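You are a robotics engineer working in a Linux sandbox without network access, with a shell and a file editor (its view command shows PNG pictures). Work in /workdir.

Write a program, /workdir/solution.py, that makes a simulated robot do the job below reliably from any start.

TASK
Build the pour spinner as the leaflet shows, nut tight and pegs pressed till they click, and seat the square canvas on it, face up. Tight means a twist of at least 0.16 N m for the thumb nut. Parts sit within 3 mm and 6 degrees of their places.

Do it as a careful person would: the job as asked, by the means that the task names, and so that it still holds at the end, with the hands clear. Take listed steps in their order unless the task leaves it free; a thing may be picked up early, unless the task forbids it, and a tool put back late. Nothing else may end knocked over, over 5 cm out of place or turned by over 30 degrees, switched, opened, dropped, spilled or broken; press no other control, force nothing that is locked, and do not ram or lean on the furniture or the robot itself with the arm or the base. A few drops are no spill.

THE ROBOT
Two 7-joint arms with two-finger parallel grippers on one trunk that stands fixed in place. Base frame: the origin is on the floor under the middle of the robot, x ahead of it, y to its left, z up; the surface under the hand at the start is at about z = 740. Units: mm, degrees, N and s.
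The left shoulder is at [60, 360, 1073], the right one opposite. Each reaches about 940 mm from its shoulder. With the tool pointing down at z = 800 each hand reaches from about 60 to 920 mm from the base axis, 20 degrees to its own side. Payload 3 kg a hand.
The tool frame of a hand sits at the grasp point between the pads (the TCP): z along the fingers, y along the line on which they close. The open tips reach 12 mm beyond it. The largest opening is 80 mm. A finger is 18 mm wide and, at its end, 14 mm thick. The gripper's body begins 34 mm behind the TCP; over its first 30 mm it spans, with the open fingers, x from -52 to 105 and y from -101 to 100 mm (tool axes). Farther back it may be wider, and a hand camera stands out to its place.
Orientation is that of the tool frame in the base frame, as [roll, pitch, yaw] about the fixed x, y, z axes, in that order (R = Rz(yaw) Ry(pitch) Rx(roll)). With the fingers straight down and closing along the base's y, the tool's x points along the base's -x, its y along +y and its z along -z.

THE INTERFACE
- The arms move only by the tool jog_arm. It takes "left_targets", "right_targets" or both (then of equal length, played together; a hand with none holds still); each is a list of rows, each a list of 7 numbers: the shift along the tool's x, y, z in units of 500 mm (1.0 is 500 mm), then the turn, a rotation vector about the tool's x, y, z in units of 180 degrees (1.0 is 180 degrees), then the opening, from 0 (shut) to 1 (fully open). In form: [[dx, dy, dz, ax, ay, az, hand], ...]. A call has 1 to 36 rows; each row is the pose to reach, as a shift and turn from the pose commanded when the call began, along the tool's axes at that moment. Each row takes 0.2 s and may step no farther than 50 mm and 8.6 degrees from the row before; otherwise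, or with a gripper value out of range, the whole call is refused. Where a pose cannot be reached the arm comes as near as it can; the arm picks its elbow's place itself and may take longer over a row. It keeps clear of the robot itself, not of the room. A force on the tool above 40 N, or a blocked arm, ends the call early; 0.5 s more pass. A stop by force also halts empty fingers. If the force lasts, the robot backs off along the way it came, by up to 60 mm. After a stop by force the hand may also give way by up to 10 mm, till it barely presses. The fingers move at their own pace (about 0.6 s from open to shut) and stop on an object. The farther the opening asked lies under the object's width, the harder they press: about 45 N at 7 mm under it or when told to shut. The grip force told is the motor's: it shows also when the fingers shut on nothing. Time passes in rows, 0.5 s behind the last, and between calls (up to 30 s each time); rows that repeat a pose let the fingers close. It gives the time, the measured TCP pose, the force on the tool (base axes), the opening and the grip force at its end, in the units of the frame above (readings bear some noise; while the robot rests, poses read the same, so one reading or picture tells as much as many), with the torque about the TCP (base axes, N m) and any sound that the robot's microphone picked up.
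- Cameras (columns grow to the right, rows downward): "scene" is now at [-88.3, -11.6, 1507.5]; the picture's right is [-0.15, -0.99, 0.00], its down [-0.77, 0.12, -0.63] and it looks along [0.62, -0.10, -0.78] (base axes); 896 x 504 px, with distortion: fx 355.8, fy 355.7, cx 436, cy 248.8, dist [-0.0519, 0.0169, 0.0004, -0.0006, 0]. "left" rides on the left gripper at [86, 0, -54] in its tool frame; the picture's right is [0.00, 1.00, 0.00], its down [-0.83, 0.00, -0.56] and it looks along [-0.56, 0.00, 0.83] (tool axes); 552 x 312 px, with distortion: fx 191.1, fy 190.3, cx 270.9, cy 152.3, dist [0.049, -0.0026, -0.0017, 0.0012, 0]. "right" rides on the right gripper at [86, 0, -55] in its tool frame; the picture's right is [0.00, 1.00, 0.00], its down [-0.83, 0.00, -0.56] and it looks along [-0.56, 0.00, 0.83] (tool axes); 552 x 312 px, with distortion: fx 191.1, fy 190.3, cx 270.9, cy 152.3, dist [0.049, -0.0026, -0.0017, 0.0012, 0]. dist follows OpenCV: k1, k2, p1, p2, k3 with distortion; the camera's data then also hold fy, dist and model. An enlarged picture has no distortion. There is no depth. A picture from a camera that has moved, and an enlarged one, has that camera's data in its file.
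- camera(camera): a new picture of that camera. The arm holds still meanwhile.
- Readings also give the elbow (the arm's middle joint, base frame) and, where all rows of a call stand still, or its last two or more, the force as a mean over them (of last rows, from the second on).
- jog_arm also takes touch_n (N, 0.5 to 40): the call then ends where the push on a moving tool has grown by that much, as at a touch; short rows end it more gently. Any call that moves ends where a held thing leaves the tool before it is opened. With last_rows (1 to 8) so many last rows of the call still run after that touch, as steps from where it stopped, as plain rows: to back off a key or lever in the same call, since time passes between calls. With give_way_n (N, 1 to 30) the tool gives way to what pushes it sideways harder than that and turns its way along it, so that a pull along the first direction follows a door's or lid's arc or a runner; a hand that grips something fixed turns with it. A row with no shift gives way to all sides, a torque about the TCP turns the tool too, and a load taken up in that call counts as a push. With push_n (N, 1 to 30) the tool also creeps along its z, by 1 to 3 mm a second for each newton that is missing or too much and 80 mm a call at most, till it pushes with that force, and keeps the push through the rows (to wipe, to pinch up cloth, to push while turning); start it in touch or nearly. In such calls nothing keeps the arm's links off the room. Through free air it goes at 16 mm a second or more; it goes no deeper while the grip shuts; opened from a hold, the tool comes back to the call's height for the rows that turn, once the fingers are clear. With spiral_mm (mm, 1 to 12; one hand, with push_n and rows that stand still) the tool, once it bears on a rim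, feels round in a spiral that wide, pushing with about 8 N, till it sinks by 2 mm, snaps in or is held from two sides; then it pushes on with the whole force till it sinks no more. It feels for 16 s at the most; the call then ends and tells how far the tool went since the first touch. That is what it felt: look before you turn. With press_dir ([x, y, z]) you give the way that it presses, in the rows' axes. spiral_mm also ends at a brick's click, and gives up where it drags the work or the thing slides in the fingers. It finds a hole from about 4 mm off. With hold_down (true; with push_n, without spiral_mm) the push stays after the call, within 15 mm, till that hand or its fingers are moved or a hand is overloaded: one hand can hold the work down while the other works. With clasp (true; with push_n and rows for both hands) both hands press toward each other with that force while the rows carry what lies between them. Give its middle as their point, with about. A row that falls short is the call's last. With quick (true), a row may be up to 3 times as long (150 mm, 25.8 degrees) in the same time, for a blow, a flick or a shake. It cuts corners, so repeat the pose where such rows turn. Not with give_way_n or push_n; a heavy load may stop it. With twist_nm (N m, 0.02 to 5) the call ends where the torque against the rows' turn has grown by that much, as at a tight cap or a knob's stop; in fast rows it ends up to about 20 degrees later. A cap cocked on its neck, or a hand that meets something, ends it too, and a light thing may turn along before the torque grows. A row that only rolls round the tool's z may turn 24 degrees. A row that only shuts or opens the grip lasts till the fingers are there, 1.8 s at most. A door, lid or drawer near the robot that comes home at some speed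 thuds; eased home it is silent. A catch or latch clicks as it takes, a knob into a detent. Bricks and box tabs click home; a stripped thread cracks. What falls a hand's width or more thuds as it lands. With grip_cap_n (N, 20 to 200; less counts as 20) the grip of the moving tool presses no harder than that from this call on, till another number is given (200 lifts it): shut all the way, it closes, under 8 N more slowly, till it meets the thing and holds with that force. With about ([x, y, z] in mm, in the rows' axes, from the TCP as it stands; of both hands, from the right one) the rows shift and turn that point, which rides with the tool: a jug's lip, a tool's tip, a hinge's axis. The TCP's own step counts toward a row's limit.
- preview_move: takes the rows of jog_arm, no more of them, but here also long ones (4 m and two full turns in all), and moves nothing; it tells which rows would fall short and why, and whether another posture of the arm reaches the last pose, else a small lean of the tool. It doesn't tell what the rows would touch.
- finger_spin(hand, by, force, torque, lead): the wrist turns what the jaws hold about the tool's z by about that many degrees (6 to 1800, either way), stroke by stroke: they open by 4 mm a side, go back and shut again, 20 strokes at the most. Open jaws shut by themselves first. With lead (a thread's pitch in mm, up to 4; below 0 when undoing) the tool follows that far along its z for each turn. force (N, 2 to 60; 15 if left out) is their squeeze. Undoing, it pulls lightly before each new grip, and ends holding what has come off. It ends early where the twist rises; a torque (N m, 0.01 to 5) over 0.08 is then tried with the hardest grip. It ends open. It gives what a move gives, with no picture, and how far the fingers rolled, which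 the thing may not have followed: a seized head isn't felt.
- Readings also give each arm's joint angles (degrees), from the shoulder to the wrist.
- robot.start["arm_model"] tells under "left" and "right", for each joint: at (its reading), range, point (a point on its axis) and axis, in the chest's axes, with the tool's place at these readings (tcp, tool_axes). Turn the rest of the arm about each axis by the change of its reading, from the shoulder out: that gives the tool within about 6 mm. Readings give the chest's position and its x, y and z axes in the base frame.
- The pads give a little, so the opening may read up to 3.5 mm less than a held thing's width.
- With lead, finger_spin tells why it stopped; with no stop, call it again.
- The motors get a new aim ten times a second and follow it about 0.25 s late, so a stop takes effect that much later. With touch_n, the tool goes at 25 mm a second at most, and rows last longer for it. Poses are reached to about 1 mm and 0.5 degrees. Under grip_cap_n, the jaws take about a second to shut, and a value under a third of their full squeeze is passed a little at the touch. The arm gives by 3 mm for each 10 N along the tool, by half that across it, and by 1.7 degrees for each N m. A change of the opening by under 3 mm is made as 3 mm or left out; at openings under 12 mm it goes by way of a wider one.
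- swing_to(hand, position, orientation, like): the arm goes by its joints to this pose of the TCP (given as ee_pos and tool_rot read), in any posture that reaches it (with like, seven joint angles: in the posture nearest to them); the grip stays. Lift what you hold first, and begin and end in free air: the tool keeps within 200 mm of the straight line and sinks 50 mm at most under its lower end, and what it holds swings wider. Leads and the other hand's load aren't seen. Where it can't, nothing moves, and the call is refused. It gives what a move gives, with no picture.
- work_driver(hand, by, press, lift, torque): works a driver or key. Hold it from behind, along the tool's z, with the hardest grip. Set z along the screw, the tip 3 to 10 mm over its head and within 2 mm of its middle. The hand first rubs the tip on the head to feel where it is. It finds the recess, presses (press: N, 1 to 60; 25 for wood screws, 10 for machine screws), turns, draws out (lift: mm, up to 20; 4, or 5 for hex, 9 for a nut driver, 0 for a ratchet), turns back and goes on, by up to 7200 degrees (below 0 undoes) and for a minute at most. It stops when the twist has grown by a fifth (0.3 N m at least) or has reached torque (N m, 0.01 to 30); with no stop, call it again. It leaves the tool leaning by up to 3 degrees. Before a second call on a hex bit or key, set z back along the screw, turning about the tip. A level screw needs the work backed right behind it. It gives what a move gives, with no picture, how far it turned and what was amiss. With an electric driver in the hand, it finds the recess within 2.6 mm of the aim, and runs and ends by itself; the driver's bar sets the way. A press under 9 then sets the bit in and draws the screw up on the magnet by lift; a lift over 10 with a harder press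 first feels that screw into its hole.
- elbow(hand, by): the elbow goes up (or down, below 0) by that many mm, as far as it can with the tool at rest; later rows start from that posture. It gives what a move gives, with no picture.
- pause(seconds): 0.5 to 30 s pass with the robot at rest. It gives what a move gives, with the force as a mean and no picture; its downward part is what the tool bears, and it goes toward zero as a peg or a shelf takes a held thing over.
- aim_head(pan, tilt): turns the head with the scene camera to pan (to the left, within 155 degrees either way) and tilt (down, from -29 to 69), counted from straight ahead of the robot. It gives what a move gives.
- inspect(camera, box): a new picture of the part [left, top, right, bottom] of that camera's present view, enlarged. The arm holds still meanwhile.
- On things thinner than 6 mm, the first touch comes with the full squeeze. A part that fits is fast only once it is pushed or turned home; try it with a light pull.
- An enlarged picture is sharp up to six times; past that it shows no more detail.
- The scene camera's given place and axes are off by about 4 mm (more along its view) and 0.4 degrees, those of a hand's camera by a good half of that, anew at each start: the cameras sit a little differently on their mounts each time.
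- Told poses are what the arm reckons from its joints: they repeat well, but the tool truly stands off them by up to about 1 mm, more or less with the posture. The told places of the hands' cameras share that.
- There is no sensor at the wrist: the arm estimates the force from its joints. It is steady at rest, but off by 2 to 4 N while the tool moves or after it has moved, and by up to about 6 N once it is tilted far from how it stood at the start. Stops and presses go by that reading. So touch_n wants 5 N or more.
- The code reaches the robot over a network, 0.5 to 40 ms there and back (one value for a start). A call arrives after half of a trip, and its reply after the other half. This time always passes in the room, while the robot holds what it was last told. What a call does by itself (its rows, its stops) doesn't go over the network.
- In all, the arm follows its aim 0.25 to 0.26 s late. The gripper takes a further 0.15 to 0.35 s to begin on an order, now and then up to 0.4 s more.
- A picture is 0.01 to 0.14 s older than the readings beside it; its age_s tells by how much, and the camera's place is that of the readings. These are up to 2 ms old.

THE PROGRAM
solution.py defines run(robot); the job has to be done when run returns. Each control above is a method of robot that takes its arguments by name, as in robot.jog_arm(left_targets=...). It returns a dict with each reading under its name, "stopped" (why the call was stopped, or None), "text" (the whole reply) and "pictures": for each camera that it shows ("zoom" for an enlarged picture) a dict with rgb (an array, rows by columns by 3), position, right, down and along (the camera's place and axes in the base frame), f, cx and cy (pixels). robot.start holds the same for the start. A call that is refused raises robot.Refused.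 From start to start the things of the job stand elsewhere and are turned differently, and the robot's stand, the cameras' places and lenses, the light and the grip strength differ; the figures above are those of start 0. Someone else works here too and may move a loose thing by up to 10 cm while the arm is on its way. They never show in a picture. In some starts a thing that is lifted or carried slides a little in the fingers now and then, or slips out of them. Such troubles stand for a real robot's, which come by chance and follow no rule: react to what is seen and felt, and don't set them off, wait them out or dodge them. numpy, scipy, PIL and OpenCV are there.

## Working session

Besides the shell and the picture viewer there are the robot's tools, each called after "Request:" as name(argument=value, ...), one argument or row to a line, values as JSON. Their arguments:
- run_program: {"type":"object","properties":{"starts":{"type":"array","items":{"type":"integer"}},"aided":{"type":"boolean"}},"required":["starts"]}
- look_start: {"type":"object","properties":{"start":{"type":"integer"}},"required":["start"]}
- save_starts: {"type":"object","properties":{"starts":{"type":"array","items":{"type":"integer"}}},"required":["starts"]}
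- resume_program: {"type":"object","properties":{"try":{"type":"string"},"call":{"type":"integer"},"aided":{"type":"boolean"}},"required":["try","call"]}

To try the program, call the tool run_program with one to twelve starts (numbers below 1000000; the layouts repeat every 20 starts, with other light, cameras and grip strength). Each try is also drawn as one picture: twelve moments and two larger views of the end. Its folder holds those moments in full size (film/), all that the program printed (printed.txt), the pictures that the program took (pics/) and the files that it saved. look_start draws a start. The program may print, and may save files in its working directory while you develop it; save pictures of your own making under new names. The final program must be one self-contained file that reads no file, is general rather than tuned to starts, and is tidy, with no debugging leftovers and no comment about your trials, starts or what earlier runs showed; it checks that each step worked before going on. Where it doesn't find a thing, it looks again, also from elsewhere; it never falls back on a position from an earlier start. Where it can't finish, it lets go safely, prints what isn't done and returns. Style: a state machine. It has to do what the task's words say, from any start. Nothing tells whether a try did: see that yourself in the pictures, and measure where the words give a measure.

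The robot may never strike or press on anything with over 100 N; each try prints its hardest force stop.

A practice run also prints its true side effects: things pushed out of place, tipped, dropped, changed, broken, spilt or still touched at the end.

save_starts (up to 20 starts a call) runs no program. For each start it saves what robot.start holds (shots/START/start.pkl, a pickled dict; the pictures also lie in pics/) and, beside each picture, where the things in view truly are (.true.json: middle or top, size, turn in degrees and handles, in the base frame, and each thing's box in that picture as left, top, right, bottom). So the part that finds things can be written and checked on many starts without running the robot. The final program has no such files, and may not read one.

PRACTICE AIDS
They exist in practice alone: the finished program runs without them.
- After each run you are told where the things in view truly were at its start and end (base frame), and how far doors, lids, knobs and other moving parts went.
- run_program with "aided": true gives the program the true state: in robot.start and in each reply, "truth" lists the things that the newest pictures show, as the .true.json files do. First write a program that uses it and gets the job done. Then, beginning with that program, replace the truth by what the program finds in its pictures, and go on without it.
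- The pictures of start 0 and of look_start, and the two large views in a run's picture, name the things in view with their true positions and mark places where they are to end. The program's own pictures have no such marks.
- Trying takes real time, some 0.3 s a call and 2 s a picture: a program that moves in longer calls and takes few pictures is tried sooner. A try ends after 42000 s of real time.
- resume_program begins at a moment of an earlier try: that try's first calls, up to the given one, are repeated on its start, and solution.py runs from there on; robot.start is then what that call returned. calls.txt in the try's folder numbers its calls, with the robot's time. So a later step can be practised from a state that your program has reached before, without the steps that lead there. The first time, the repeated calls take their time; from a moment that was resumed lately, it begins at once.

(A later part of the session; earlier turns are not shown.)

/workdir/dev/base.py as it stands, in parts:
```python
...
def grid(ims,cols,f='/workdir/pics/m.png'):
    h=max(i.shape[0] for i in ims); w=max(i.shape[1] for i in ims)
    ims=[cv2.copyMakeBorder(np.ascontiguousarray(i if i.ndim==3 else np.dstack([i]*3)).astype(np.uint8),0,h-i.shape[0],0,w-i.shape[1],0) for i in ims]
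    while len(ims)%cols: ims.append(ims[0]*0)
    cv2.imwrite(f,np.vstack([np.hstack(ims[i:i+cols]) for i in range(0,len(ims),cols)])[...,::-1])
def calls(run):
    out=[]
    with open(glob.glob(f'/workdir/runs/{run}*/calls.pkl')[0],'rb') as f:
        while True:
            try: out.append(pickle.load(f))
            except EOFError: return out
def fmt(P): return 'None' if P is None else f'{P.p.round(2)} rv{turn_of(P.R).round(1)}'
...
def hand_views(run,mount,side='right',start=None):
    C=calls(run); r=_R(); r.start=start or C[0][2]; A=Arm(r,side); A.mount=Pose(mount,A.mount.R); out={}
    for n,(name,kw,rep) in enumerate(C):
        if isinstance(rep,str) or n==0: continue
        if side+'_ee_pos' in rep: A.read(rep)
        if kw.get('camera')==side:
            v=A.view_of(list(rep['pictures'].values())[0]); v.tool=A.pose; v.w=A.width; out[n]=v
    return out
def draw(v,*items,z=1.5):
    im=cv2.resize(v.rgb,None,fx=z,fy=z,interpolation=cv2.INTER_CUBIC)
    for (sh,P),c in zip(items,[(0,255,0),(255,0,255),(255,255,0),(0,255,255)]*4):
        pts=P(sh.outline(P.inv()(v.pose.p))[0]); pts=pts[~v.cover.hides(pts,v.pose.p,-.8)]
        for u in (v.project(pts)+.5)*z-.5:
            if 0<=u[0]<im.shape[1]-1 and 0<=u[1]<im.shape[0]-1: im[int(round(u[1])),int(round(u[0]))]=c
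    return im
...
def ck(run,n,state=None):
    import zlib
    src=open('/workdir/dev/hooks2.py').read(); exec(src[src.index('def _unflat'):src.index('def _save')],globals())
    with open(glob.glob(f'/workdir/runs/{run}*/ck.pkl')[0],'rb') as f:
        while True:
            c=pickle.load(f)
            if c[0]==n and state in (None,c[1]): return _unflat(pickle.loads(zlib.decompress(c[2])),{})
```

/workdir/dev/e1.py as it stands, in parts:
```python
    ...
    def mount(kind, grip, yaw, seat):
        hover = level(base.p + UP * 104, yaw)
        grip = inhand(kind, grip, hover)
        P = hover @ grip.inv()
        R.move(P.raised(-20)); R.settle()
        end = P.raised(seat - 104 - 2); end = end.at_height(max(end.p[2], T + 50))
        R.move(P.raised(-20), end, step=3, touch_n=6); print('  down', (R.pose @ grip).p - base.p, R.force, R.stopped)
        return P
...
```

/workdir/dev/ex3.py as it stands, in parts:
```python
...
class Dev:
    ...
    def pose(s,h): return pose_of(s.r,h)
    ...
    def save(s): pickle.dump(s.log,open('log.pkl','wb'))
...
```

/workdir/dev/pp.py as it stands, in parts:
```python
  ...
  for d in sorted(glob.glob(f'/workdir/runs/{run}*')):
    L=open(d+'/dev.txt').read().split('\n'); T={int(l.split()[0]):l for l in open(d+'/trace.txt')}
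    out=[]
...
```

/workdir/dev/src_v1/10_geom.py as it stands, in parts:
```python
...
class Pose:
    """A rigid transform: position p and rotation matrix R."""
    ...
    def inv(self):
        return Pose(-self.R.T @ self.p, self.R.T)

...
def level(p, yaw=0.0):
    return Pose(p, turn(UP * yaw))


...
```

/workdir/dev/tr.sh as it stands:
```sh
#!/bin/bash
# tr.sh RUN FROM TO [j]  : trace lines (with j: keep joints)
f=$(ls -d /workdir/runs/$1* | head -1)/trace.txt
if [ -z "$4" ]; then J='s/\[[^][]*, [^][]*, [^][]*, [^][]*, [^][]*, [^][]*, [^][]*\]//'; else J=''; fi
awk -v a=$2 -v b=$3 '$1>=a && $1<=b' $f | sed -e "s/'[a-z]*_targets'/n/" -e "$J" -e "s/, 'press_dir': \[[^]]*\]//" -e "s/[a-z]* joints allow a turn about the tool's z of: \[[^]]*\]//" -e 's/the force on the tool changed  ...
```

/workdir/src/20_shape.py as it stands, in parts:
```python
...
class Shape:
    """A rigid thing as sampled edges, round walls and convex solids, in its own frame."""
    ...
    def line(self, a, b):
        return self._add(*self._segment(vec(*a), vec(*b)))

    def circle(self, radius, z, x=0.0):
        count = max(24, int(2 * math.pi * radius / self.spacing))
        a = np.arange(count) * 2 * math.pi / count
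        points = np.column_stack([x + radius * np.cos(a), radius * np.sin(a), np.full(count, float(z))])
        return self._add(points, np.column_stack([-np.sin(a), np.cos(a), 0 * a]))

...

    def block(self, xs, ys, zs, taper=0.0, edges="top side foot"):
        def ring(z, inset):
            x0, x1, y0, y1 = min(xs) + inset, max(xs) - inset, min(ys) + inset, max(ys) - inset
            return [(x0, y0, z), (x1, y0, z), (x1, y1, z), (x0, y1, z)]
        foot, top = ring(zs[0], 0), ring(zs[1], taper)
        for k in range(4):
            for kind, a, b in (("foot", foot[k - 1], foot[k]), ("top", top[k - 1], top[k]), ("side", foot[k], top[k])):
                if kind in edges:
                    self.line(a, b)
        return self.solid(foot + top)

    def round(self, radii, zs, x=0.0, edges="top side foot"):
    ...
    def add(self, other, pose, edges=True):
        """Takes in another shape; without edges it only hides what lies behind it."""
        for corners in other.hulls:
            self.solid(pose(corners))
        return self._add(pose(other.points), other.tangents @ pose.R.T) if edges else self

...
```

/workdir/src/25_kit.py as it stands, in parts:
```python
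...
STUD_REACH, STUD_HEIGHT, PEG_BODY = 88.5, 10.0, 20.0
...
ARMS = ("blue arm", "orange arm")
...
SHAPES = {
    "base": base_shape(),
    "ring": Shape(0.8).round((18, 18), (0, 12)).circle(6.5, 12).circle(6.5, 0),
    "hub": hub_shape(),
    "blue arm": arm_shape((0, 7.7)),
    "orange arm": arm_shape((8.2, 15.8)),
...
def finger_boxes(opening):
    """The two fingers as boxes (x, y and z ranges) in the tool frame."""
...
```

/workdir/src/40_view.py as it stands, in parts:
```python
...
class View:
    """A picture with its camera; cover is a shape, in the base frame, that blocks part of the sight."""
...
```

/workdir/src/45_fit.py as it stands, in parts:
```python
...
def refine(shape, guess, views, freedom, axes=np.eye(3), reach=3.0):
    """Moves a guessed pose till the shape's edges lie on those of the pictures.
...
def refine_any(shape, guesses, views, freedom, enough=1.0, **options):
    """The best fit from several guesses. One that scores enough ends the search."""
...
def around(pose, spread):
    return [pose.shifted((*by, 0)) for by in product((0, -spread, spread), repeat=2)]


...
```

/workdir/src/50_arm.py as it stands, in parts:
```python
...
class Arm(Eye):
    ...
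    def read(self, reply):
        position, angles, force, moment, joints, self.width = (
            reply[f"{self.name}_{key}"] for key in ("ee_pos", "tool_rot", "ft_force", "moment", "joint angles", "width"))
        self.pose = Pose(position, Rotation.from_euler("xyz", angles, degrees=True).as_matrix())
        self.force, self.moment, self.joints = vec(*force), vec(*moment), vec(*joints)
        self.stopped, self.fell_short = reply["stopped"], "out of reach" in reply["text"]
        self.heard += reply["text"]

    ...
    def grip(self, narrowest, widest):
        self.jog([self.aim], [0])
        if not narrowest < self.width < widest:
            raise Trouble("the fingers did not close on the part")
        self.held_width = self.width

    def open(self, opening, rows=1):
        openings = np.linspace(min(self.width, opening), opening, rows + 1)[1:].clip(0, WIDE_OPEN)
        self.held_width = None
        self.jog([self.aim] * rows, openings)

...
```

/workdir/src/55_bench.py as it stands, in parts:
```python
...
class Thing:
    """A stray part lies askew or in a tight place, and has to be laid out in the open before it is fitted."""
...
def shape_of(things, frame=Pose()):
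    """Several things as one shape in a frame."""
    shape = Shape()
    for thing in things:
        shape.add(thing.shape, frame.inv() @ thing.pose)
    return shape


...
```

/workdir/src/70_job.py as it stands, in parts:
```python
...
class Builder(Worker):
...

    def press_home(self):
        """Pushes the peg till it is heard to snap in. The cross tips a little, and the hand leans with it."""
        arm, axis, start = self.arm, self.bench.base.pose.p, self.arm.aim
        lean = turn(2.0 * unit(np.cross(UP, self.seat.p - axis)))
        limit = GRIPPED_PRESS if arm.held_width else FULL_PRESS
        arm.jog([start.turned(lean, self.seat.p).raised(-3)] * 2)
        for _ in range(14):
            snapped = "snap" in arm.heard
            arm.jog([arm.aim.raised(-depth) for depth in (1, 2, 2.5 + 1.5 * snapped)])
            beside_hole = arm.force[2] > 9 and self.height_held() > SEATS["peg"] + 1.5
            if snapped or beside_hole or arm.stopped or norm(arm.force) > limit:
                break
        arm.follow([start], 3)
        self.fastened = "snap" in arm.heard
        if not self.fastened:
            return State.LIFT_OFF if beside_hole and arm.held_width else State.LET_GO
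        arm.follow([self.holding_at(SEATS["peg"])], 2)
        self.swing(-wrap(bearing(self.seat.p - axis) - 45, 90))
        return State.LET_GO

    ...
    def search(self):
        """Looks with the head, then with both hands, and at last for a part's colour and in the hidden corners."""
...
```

```bash
cd /workdir && W=260 dev/tr.sh 021_start47 163 184; cat > dev/b1.py <<'E'
exec(open('/workdir/dev/base.py').read())
C=calls('021_start47')
for n in (161,186,208,219):
    name,kw,r=C[n]
    print(n,name,[(t['name'][:14],t['centre'],t.get('yaw'),t.get('tilt')) for t in r['truth'] if any(s in t['name'] for s in('spinner','hub','nut'))][:5])
b=ck('021_start47',205); print(b.bench.base.pose.p, [(t.kind,fmt(t.pose)) for t in b.bench.fitted])
V=hand_views('021_start47',b.fitter.mount.p)
rot=shape_of(b.bench.fitted,b.bench.base.pose)
ks=[k for k in V if 259<k<300]; print(ks)
grid([draw(V[n],(rot,b.bench.base.pose),(SHAPES['base'],b.bench.base.pose)) for n in (208,218,ks[-2],ks[-1])],2)
E
python3 dev/b1.py | cut -c1-500; grep "measure_pin\|measure_spinner" runs/021_start47/dev.txt | cut -c1-130 | head -20
```

```text
163 250.3 jog r {n: 9} [609.6,-140.9,836.0] [180.0,0.0,-44.9] [1.3,-2.2,2.4] 28.5 28.4 
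164 251.6 jog r {n: 6,touch_n: 6} [609.7,-140.8,831.0] [180.0,0.0,-44.9] [2.1,-1.7,3.3] 28.5 28.6 | stopped in row 4 (right hand): TOUCH
165 316.0 finger_spin r {hand: right,by: 1800,force: 15,torque: 0.27,lead: 1.25} [609.3,-140.9,829.5] [-179.3,0.8,64.3] [-0.7,-0.9,0.9] 44.4 0.1 fingers rolled: 1150.0 | strokes: 7
166 318.3 jog r {n: 16} [609.4,-141.5,828.5] [-179.9,0.7,40.3] [1.7,-1.2,1.0] 44.4 0.0 right hand out of reach,approached as far as the arm can: row 5 (row 5: joint 7 at its end (1 is at the shoulder); short by 0.0 mm and 5.0 degrees) | 
167 381.2 finger_spin r {hand: right,by: 1800,force: 15,torque: 0.27,lead: 1.25} [608.9,-140.1,827.7] [-179.5,0.2,60.0] [-0.4,-0.1,2.3] 44.4 0.0 fingers rolled: 880.0 | strokes: 6
168 383.6 jog r {n: 15} [608.6,-140.2,827.4] [-179.6,0.5,39.9] [0.7,-1.8,1.9] 44.4 0.1 right hand out of reach,approached as far as the arm can: row 5 (row 5: joint 7 at its end (1 is at the shoulder); short by 1.0 mm and 10.0 degrees) | 
169 409.5 finger_spin r {hand: right,by: 1800,force: 15,torque: 0.27,lead: 1.25} [609.2,-140.4,828.0] [180.0,-0.6,139.4] [-1.4,0.4,0.3] 45.3 0.1 fingers rolled: 113.0 | strokes: 3 | stopped: the twist at the wrist rose to the torque asked for
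170 413.4 jog r {n: 17} [610.0,-140.8,827.5] [179.8,0.2,-103.2] [-0.4,0.2,1.6] 45.3 0.1 
171 415.5 jog r {n: 8} [609.6,-140.9,827.9] [180.0,0.0,-44.6] [1.3,-0.8,2.3] 45.3 0.1 
172 476.4 finger_spin r {hand: right,by: 1800,force: 15,torque: 0.27,lead: 1.25} [608.2,-141.0,830.3] [-180.0,0.3,65.9] [1.4,-1.0,1.9] 45.0 0.1 fingers rolled: 850.0 | strokes: 7
173 478.3 jog r {n: 16} [608.3,-140.6,830.5] [179.8,0.3,39.7] [0.2,0.4,2.2] 45.0 0.0 right hand out of reach,approached as far as the arm can: row 5 (row 5: joint 7 at its end (1 is at the shoulder); short by 0.0 mm and 4.0 degrees) | 
174 525.8 finger_spin r {hand: right,by: 1800,force: 15,torque: 0.27,lead: 1.25} [608.5,-140.3,831.5] [-180.0,0.2,-161.8] [0.9,-0.8,2.1] 45.3 0.0 fingers rolled: 261.0 | strokes: 5 | stopped: the twist at the wrist rose to the torque asked for
175 529.7 jog r {n: 17} [609.3,-140.9,832.0] [180.0,0.1,-44.5] [2.2,-0.8,0.9] 45.3 0.1 
176 589.9 finger_spin r {hand: right,by: 1800,force: 15,torque: 0.27,lead: 1.25} [610.4,-140.4,833.1] [-179.8,0.7,166.3] [-0.7,-0.2,3.3] 44.1 0.0 fingers rolled: 749.0 | strokes: 7
177 593.8 jog r {n: 17} [609.6,-140.8,833.7] [-179.7,-0.1,-74.4] [0.5,0.6,2.6] 44.1 0.0 
178 595.1 jog r {n: 4} [609.4,-140.8,833.8] [-180.0,0.0,-44.5] [1.0,-0.1,2.0] 44.1 0.1 
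179 655.5 finger_spin r {hand: right,by: 1800,force: 15,torque: 0.27,lead: 1.25} [606.3,-139.8,833.1] [179.9,-0.4,136.8] [0.0,0.0,2.7] 43.8 0.0 fingers rolled: 749.0 | strokes: 6 | stopped: the twist at the wrist rose to the torque asked for
180 659.5 jog r {n: 17} [608.8,-140.7,833.2] [179.7,0.1,-104.2] [0.0,-1.4,1.7] 43.8 0.2 
181 661.5 jog r {n: 8} [609.6,-140.7,833.0] [180.0,-0.2,-44.5] [1.4,0.4,4.2] 43.8 0.1 
182 703.6 finger_spin r {hand: right,by: 1800,force: 15,torque: 0.27,lead: 1.25} [607.9,-140.7,833.4] [-179.6,0.1,162.9] [0.3,1.3,3.3] 43.8 0.0 fingers rolled: 511.0 | strokes: 5 | stopped: the twist at the wrist rose to the torque asked for
183 704.9 jog r {n: 1} [607.9,-140.7,833.4] [-179.6,0.1,162.9] [0.4,1.5,3.4] 40.8 0.1 
184 706.0 jog r {n: 3} [607.7,-140.5,875.2] [-179.6,0.1,163.0] [2.5,-0.6,-0.4] 40.8 0.1 
161 inspect [('slotted hub', [610.0, -140.0, 790.0], 135.0, 0), ('blue spinner a', [609.0, -140.0, 805.0], -45.0, 0), ('orange spinner', [610.0, -140.0, 805.0], 45.0, 0), ('thumb nut', [609.0, -140.0, 851.0], -145.0, 0), ('spinner base', [610.0, -140.0, 780.0], -90.0, 0)]
186 inspect [('slotted hub', [608.0, -140.0, 790.0], 133.0, 0), ('blue spinner a', [608.0, -140.0, 805.0], -46.0, 0), ('orange spinner', [608.0, -140.0, 805.0], 43.0, 0), ('thumb nut', [608.0, -140.0, 817.0], -147.0, 0), ('spinner base', [608.0, -140.0, 780.0], -92.0, 0)]
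208 inspect [('slotted hub', [608.0, -140.0, 790.0], 133.0, 0), ('blue spinner a', [608.0, -140.0, 805.0], -46.0, 0), ('orange spinner', [608.0, -140.0, 805.0], 43.0, 0), ('thumb nut', [608.0, -140.0, 817.0], -147.0, 0), ('spinner base', [608.0, -140.0, 780.0], -92.0, 0)]
219 inspect [('slotted hub', [608.0, -140.0, 790.0], 133.0, 0), ('blue spinner a', [608.0, -140.0, 805.0], -46.0, 0), ('orange spinner', [608.0, -140.0, 805.0], 43.0, 0), ('thumb nut', [608.0, -140.0, 817.0], -147.0, 0), ('spinner base', [608.0, -140.0, 780.0], -92.0, 0)]
[ 609.14 -140.73  740.44] [('ring', '[ 609.14 -140.73  764.44] rv[ 0.  0. 45.]'), ('hub', '[ 609.14 -140.73  776.44] rv[ 0.  0. 45.]'), ('blue arm', '[ 609.14 -140.73  792.44] rv[  0.   0. 135.]'), ('orange arm', '[ 609.14 -140.73  792.44] rv[ 0.   0.  44.7]'), ('nut', '[ 609.9  -141.27  810.44] rv[  0.    0.  -60.1]')]
[268, 269, 270, 277, 284, 287, 290, 293, 296]
[161]    refine measure_pin base s=0.81 at [ 609.9 -141.3  740.4] d=[ 0.76 -0.54 -0.  ] r=[0. 0. 0.]
[218]    refine_any measure_spinner base s=0.46 [ 608.5  -141.84  740.29] rv[-0. -0.  0.]
[244]    refine_any measure_spinner base s=0.47 [ 608.61 -141.72  740.32] rv[0. 0. 0.]
[269]    refine_any measure_spinner base s=0.46 [ 608.58 -141.58  740.32] rv[0. 0. 0.]
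[287]    refine measure_pin orange arm s=0.42 at [ 608.8 -139.9  792.4] d=[-0.36  0.81 -0.  ] r=[-0. -0.  0.]
[293]    refine measure_pin orange arm s=0.39 at [ 608.9 -139.9  792.4] d=[-0.21  0.84 -0.  ] r=[-0.  0.  0.]
[306]    refine_any measure_spinner base s=0.49 [ 608.66 -141.76  740.33] rv[0. 0. 0.]
[332]    refine_any measure_spinner base s=0.46 [ 608.25 -141.65  740.33] rv[0. 0. 0.]
[357]    refine_any measure_spinner base s=0.47 [ 608.57 -141.6   740.34] rv[ 0.  0. -0.]
[375]    refine measure_pin orange arm s=0.43 at [ 609.2 -140.3  792.4] d=[ 0.05  0.46 -0.  ] r=[-0.  0.  0.]
[381]    refine measure_pin orange arm s=0.38 at [ 608.9 -139.7  792.4] d=[-0.29  1.07 -0.  ] r=[-0. -0.  0.]
[391]    refine_any measure_spinner base s=0.46 [ 608.59 -141.83  740.29] rv[0. 0. 0.]
[417]    refine_any measure_spinner base s=0.48 [ 608.32 -141.6   740.29] rv[-0. -0.  0.]
[435]    refine measure_pin orange arm s=0.38 at [ 609.2 -140.2  792.4] d=[ 0.02  0.49 -0.  ] r=[-0.  0.  0.]
[448]    refine_any measure_spinner base s=0.47 [ 608.53 -141.58  740.3 ] rv[-0. -0. -0.]
[466]    refine measure_pin orange arm s=0.40 at [ 609.4 -140.7  792.4] d=[ 0.28  0.01 -0.  ] r=[-0.  0. -0.]
[472]    refine measure_pin orange arm s=0.33 at [ 608.6 -140.1  792.4] d=[-0.54  0.66 -0.  ] r=[-0.  0.  0.]
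[485]    refine_any measure_spinner base s=0.49 [ 608.59 -141.59  740.3 ] rv[-0. -0.  0.]
[511]    refine_any measure_spinner base s=0.48 [ 608.52 -141.74  740.27] rv[-0.  0. -0.]
[536]    refine_any measure_spinner base s=0.47 [ 608.58 -141.63  740.31] rv[0. 0. 0.]
```

View /workdir/pics/m.png

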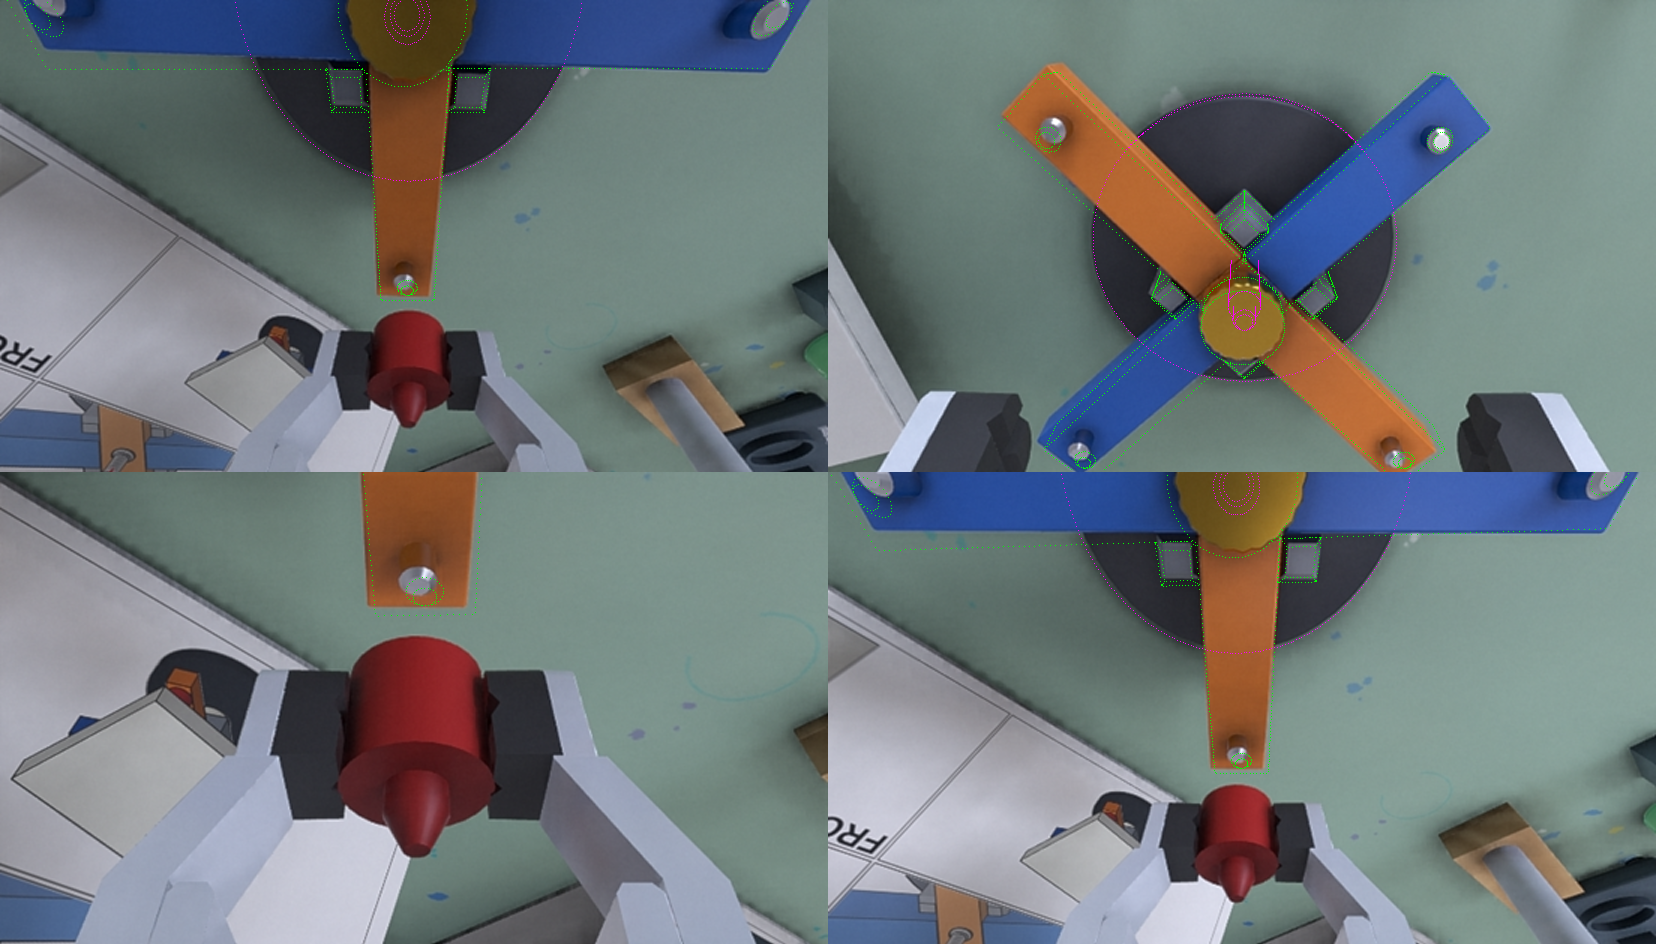

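```bash
cd /workdir && cat > dev/nut.py <<'E'
import sys,glob,re
for run in sys.argv[1:]:
  for d in sorted(glob.glob(f'/workdir/runs/{run}*')):
    o=[];g=''
    L=open(d+'/trace.txt').read().split('\n')
    for i,l in enumerate(L):
        if 'finger_spin' in l:
            if not o: g=re.findall(r'\] ([\d.]+) ([\d.]+) \[',L[i-1])[0][1]+' z'+re.findall(r'\[([-\d., ]+)\]',L[i-1])[0].split(',')[2]
            o.append(re.search(r'rolled: ([-\d]+)',l)[1]+('T' if 'twist' in l else '?' if 'stopped' in l else '')+'@'+re.findall(r'\[([-\d., ]+)\]',l)[0].split(',')[2].strip()[1:])
    print(d[-11:],g,*o)
E
python3 dev/nut.py 017 019 021
cat > dev/b2.py <<'E'
exec(open('/workdir/dev/base.py').read())
import re
from multiprocessing import Pool
def one(d):
    run=d.split('/')[-1]; L=open(d+'/dev.txt').read().split('\n'); T={int(l.split()[0]):l for l in open(d+'/trace.txt')}; out=[]; V=None
    for i,l in enumerate(L):
        m=re.match(r'\[(\d+)\] == insert peg',l)
        if not m: continue
        n=int(m[1]); nx=[(int(x[1:x.index(']')]),x.split()[2]) for x in L[i+1:] if '==' in x][:2]
        if nx[0][1]!='press_home': continue
        hit=any('snap' in T[k] for k in range(n,nx[1][0]+1))
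        b=ck(run,n,'insert'); c=ck(run,nx[0][0],'press_home')
        V=V or hand_views(run,b.fitter.mount.p); v=V[n]
        C=C if out else calls(run); A=b.fitter; A.read(C[nx[0][0]-1][2]); pre=A.pose
        fitted=b.bench.fitted; carrier=min((t for t in fitted if t.kind in ARMS),key=lambda t:abs(t.pose.inv()(b.seat.p)[1]))
        out.append(dict(run=run,n=n,hit=hit,pic=v.picture,cam=(v.pose.p,v.pose.R),tool=(v.tool.p,v.tool.R),w=v.w,grip=(b.grip.p,b.grip.R),seat=b.seat.p,pre=(pre.p,pre.R),at=(c.fitter.pose.p,c.fitter.pose.R),fitted=[(t.kind,t.pose.p,t.pose.R) for t in fitted],carrier=fitted.index(carrier),z=b.bench.z))
    return out
if __name__=='__main__':
    D=sum(Pool(4).map(one,sorted(glob.glob('/workdir/runs/019*')+glob.glob('/workdir/runs/021*'))),[])
    pickle.dump(D,open('/workdir/dev/pegs.pkl','wb')); print(len(D),sum(d['hit'] for d in D))
E
nproc; time python3 dev/b2.py
```

```text
/017_start0 45.8 z 832.3 1140@28.4 1056T@24.6
/017_start1 39.4 z 831.4 1150@27.3 880@24.9 113T@25.6
/017_start2 29.1 z 832.3 1130@28.2 1030T@26.1
/017_start3 30.9 z 832.7 1150@28.7 880@25.8 114T@25.9
/017_start5 30.1 z 832.0 1140@28.4 989T@25.5
/017_start6 26.1 z 832.2 1130@28.4 1005T@26.5
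/017_start7 43.8 z 832.3 1150@29.9 880@26.8 113T@26.8
/017_start8 33.4 z 831.3 1130@28.2 1005T@24.6
/017_start9 
019_start20 23.5 z 831.0 1140@27.6 989T@24.4 21T@24.6
019_start21 25.7 z 829.7 1150@26.4 880@22.5 113T@23.1 39T@23.0
019_start22 
019_start23 25.6 z 831.2 1150@26.8 880@23.0 113T@23.3 22T@22.9
019_start24 31.0 z 831.3 1140@25.6 1043T@21.5 32T@21.8
019_start25 26.4 z 830.7 1140@26.0 1014T@21.6 1T@21.7
019_start26 30.1 z 830.2 1130@24.7 1005T@20.6 30T@20.5
019_start27 38.3 z 832.1 1150@25.5 880@22.6 175T@23.5 39T@23.2
019_start28 24.1 z 832.7 1130@28.0 1030T@23.7 1T@23.8
019_start29 26.2 z 831.6 1130@29.5 1030T@27.8 2T@27.6
019_start40 29.0 z 832.1 1140@28.8 1045@25.7 381T@25.8 747T@26.2
019_start41 32.9 z 832.1 1150@28.0 880@25.6 113T@25.5 50T@25.8
021_start22 37.8 z 831.3 1130@28.5 1005T@27.0 12T@27.2
021_start28 24.2 z 835.9 1130@30.6 1004T@27.9 2T@28.4
021_start42 38.3 z 831.8 1130@28.4 1030T@24.7 2T@24.6
021_start43 23.3 z 831.8 1150@26.4 880@23.4 113T@22.9 22T@23.1
021_start44 31.0 z 832.4 1140@27.6 1122@23.9 72T@23.1 76T@23.4
021_start45 31.3 z 832.1 1140@29.1 1140@25.3 381T@24.8 380T@24.8
021_start46 44.2 z 832.3 1130@30.1 1030T@26.3 2T@26.3
021_start47 28.6 z 831.0 1150@29.5 880@27.7 113T@28.0 850@30.3 261T@31.5 749@33.1 749T@33.1 511T@33.4
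021_start48 41.6 z 832.2 1130@29.1 1030T@26.8 1T@26.5
021_start49 38.6 z 831.7 1130@27.9 1005T@24.9 2T@24.6
021_start60 40.6 z 832.3 1140@28.1 1014T@24.7 21T@24.2
021_start61 32.0 z 831.6 1150@28.6 880@26.7 114T@27.2 22T@26.8
2
117 85
real	0m6.777s
user	0m6.556s
sys	0m3.428s
```

```bash
cd /workdir && cat runs/018_start0/printed.txt | cut -c1-900; python3 - <<'E'
exec(open('/workdir/dev/base.py').read())
C=calls('021_start47')
for n in (169,172,174): print(n,[l for l in C[n][2]['text'].split('\n') if not l.startswith(('left','chest','head'))])
print([k for k in C[172][2]])
print([t for t in C[186][2]['truth'] if 'nut' in t['name']])
M=np.array([r['right_moment'] for n,k,r in C[1:] if n=='pause' and k]); print(M.std(0),np.abs(M).max(0))
E
```

```text
spin 0.05 None fingers rolled: 540.0 strokes: 9 -138.0
spin 0.05 None fingers rolled: 421.0 strokes: 9 151.0
spin 0.05 the twist at the wrist rose to the torque asked for fingers rolled: 130.0 strokes: 5 stopped 21.0
m -0.02 -0.01: 1.0/0.01/ 2.0/0.09/19.0 2.9/0.09/ 3.9/0.07/17.0 4.9/0.03/ 5.9/0.06/15.0 9.0/0.08/ 12.0/0.23/9.0 ]
after 9.0
spin 0.27 the twist at the wrist rose to the torque asked for fingers rolled: 1093.0 strokes: 9 stoppe 42.0
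m 0.15 0.14: 0.2/0.53/ 1.3/0.47/41.0 2.1/0.43/ 3.3/0.41/41.0 4.2/0.43/ 5.6/0.31/41.0 8.8/0.32/ 11.6/0.22/41.0 15.1/0.06/ 17.6/0.26/41.0 20.1/0.48/ 23.0/0.63/41.0 26.1/0.6/ 29.5/0.55/41.0 32.4/0.64/ 35.6/0.4/41.0 38.7/0.38/ 41.8/0.23/41.0 44.8/0.07/ 47.6/0.32/41.0 50.1/0.58/ 52.8/0.68/41.0 56.3/0.6/ 59.1/0.6/41.0 ]
after 41.0
steps done 4 cpu 1
169 ['t: 409.5', 'right_ee_pos: [609.2, -140.4, 828.0]', 'right_tool_rot: [180.0, -0.6, 139.4]', 'right_ft_force: [-1.4, 0.4, 0.3]', 'right_mean force: [-1.4, 0.52, 0.28]', 'right_moment: [-0.1, 0.01, 0.0]', 'right_width: 45.3', 'right_finger_force: 0.1', 'right_joint angles: [83.2, 61.6, -68.0, 112.5, 69.2, 61.4, 22.3]', 'right_elbow: [171.0, -78.8, 1196.1]', 'fingers rolled: 113.0', 'strokes: 3', 'stopped: the twist at the wrist rose to the torque asked for']
172 ['t: 476.4', 'right_ee_pos: [608.2, -141.0, 830.3]', 'right_tool_rot: [-180.0, 0.3, 65.9]', 'right_ft_force: [1.4, -1.0, 1.9]', 'right_mean force: [1.05, -0.5, 1.36]', 'right_moment: [0.05, 0.27, -0.04]', 'right_width: 45.0', 'right_finger_force: 0.1', 'right_joint angles: [51.5, 32.5, -29.6, 117.2, 25.8, 36.9, 118.8]', 'right_elbow: [234.9, -205.1, 1301.1]', 'fingers rolled: 850.0', 'strokes: 7']
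174 ['t: 525.8', 'right_ee_pos: [608.5, -140.3, 831.5]', 'right_tool_rot: [-180.0, 0.2, -161.8]', 'right_ft_force: [0.9, -0.8, 2.1]', 'right_mean force: [0.95, -0.76, 2.2]', 'right_moment: [0.06, 0.29, 0.02]', 'right_width: 45.3', 'right_finger_force: 0.0', 'right_joint angles: [66.7, 39.7, -45.8, 115.8, 42.6, 42.5, -24.0]', 'right_elbow: [211.0, -157.0, 1280.0]', 'fingers rolled: 261.0', 'strokes: 5', 'stopped: the twist at the wrist rose to the torque asked for']
['stopped', 'text', 't', 'left_ee_pos', 'left_tool_rot', 'left_ft_force', 'left_mean force', 'left_moment', 'left_width', 'left_finger_force', 'left_joint angles', 'left_elbow', 'right_ee_pos', 'right_tool_rot', 'right_ft_force', 'right_mean force', 'right_moment', 'right_width', 'right_finger_force', 'right_joint angles', 'right_elbow', 'chest position', 'chest axes', 'head pan, tilt', 'fingers rolled', 'strokes', 'truth', 'pictures']
[{'name': 'thumb nut', 'centre': [608.0, -140.0, 817.0], 'size': [30.0, 30.0, 14.0], 'yaw': -147.0, 'tilt': 0, 'foot_top_z': [810.0, 824.0]}]
[0.12 0.11 0.07] [0.44 0.47 0.19]
```

```bash
cd /workdir && cat > dev/b3.py <<'E'
exec(open('/workdir/dev/base.py').read())
D=pickle.load(open('/workdir/dev/pegs.pkl','rb'))
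def end_shape():
    s=Shape(1.0); s.block((70,104),(-12,12),(0,15.8),edges="")
    for y in (-12,12):
        s.line((70,y,15.8),(104,y,15.8))
    s.line((104,-12,15.8),(104,12,15.8))
    s.spacing=0.5
    return s.round((4,4),(15.8,24.5),STUD_REACH,"top side").round((4,2.5),(24.5,26),STUD_REACH,"top")
END=end_shape(); STUD=Shape(0.4).round((4,4),(15.8,24.5),STUD_REACH,"top side").round((4,2.5),(24.5,26),STUD_REACH,"top")
R=[]
for d in D:
    tool=Pose(*d['tool']); grip=Pose(*d['grip']); f=Shape()
    for box in finger_boxes(d['w']): f.block(*box,edges="")
    v=View(d['pic'],Pose(*d['cam']),None,Shape().add(f,tool)); v.cover.add(SHAPES['peg'],tool@grip,edges=False)
    F=[Thing(k,Pose(p,Rm)) for k,p,Rm in d['fitted']]; c=F[d['carrier']]
    v.cover.add(shape_of(t for t in F if t is not c),Pose(),edges=False)
    side=np.sign(c.pose.inv()(d['seat'])[0]); P=c.pose@level((0,0,0),0 if side>0 else 180); st=(STUD_REACH,0,26)
    a=refine_any(c.shape,around(P,2),[v],(2,2,.02,.02,.02,1.5),reach=2)
    b=refine(c.shape,a.pose,[v],(2,2,.5,1,1,1.5),reach=1)
    e=refine(END,a.pose,[v],(2,2,.02,.02,.02,.02),reach=1)
    s=refine(STUD,a.pose,[v],(2,2,.02,.02,.02,.02),reach=1)
    peg=(Pose(*d['pre'])@grip).p; peg2=(Pose(*d['at'])@grip).p
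    T=lambda x:((peg-x)*(1,1,0))@tool.R
    inward=(P.R[:,0]@tool.R[:,0])>0
    R.append([d['hit'],inward,*T(d['seat'])[:2],*T(a.pose(st))[:2],*T(b.pose(st))[:2],*T(e.pose(st))[:2],*T(s.pose(st))[:2],*(((peg2-peg)*(1,1,0))@tool.R)[:2],a.score,b.score,e.score,s.score,b.pose(st)[2]-a.pose(st)[2]])
R=np.array(R,float); np.save('/tmp/R.npy',R)
ims=[]
for inw in (0,1):
  for k,nm in enumerate(['old','yaw','6dof','end','stud','drift']):
    im=np.full((260,260,3),255,np.uint8); cv2.line(im,(130,0),(130,260),(200,)*3); cv2.line(im,(0,130),(260,130),(200,)*3); cv2.circle(im,(130,130),70,(200,)*3)
    for r in R[R[:,1]==inw]: cv2.circle(im,(int(130+70*r[2+2*k]),int(130-70*r[3+2*k])),3,(0,160,0) if r[0] else (255,0,0),-1)
    cv2.putText(im,f'{nm} {inw}',(2,14),0,.5,(0,0,0)); ims.append(im)
grid(ims,6); print(R[:,14:].mean(0),R[:,14:].min(0),R[:,18].std())
E
time python3 dev/b3.py
```

```text
[0.85 0.85 0.85 0.81 0.04] [ 0.37  0.37  0.32  0.19 -0.28] 0.235025919095788
real	1m0.842s
user	1m0.836s
sys	0m0.184s
```

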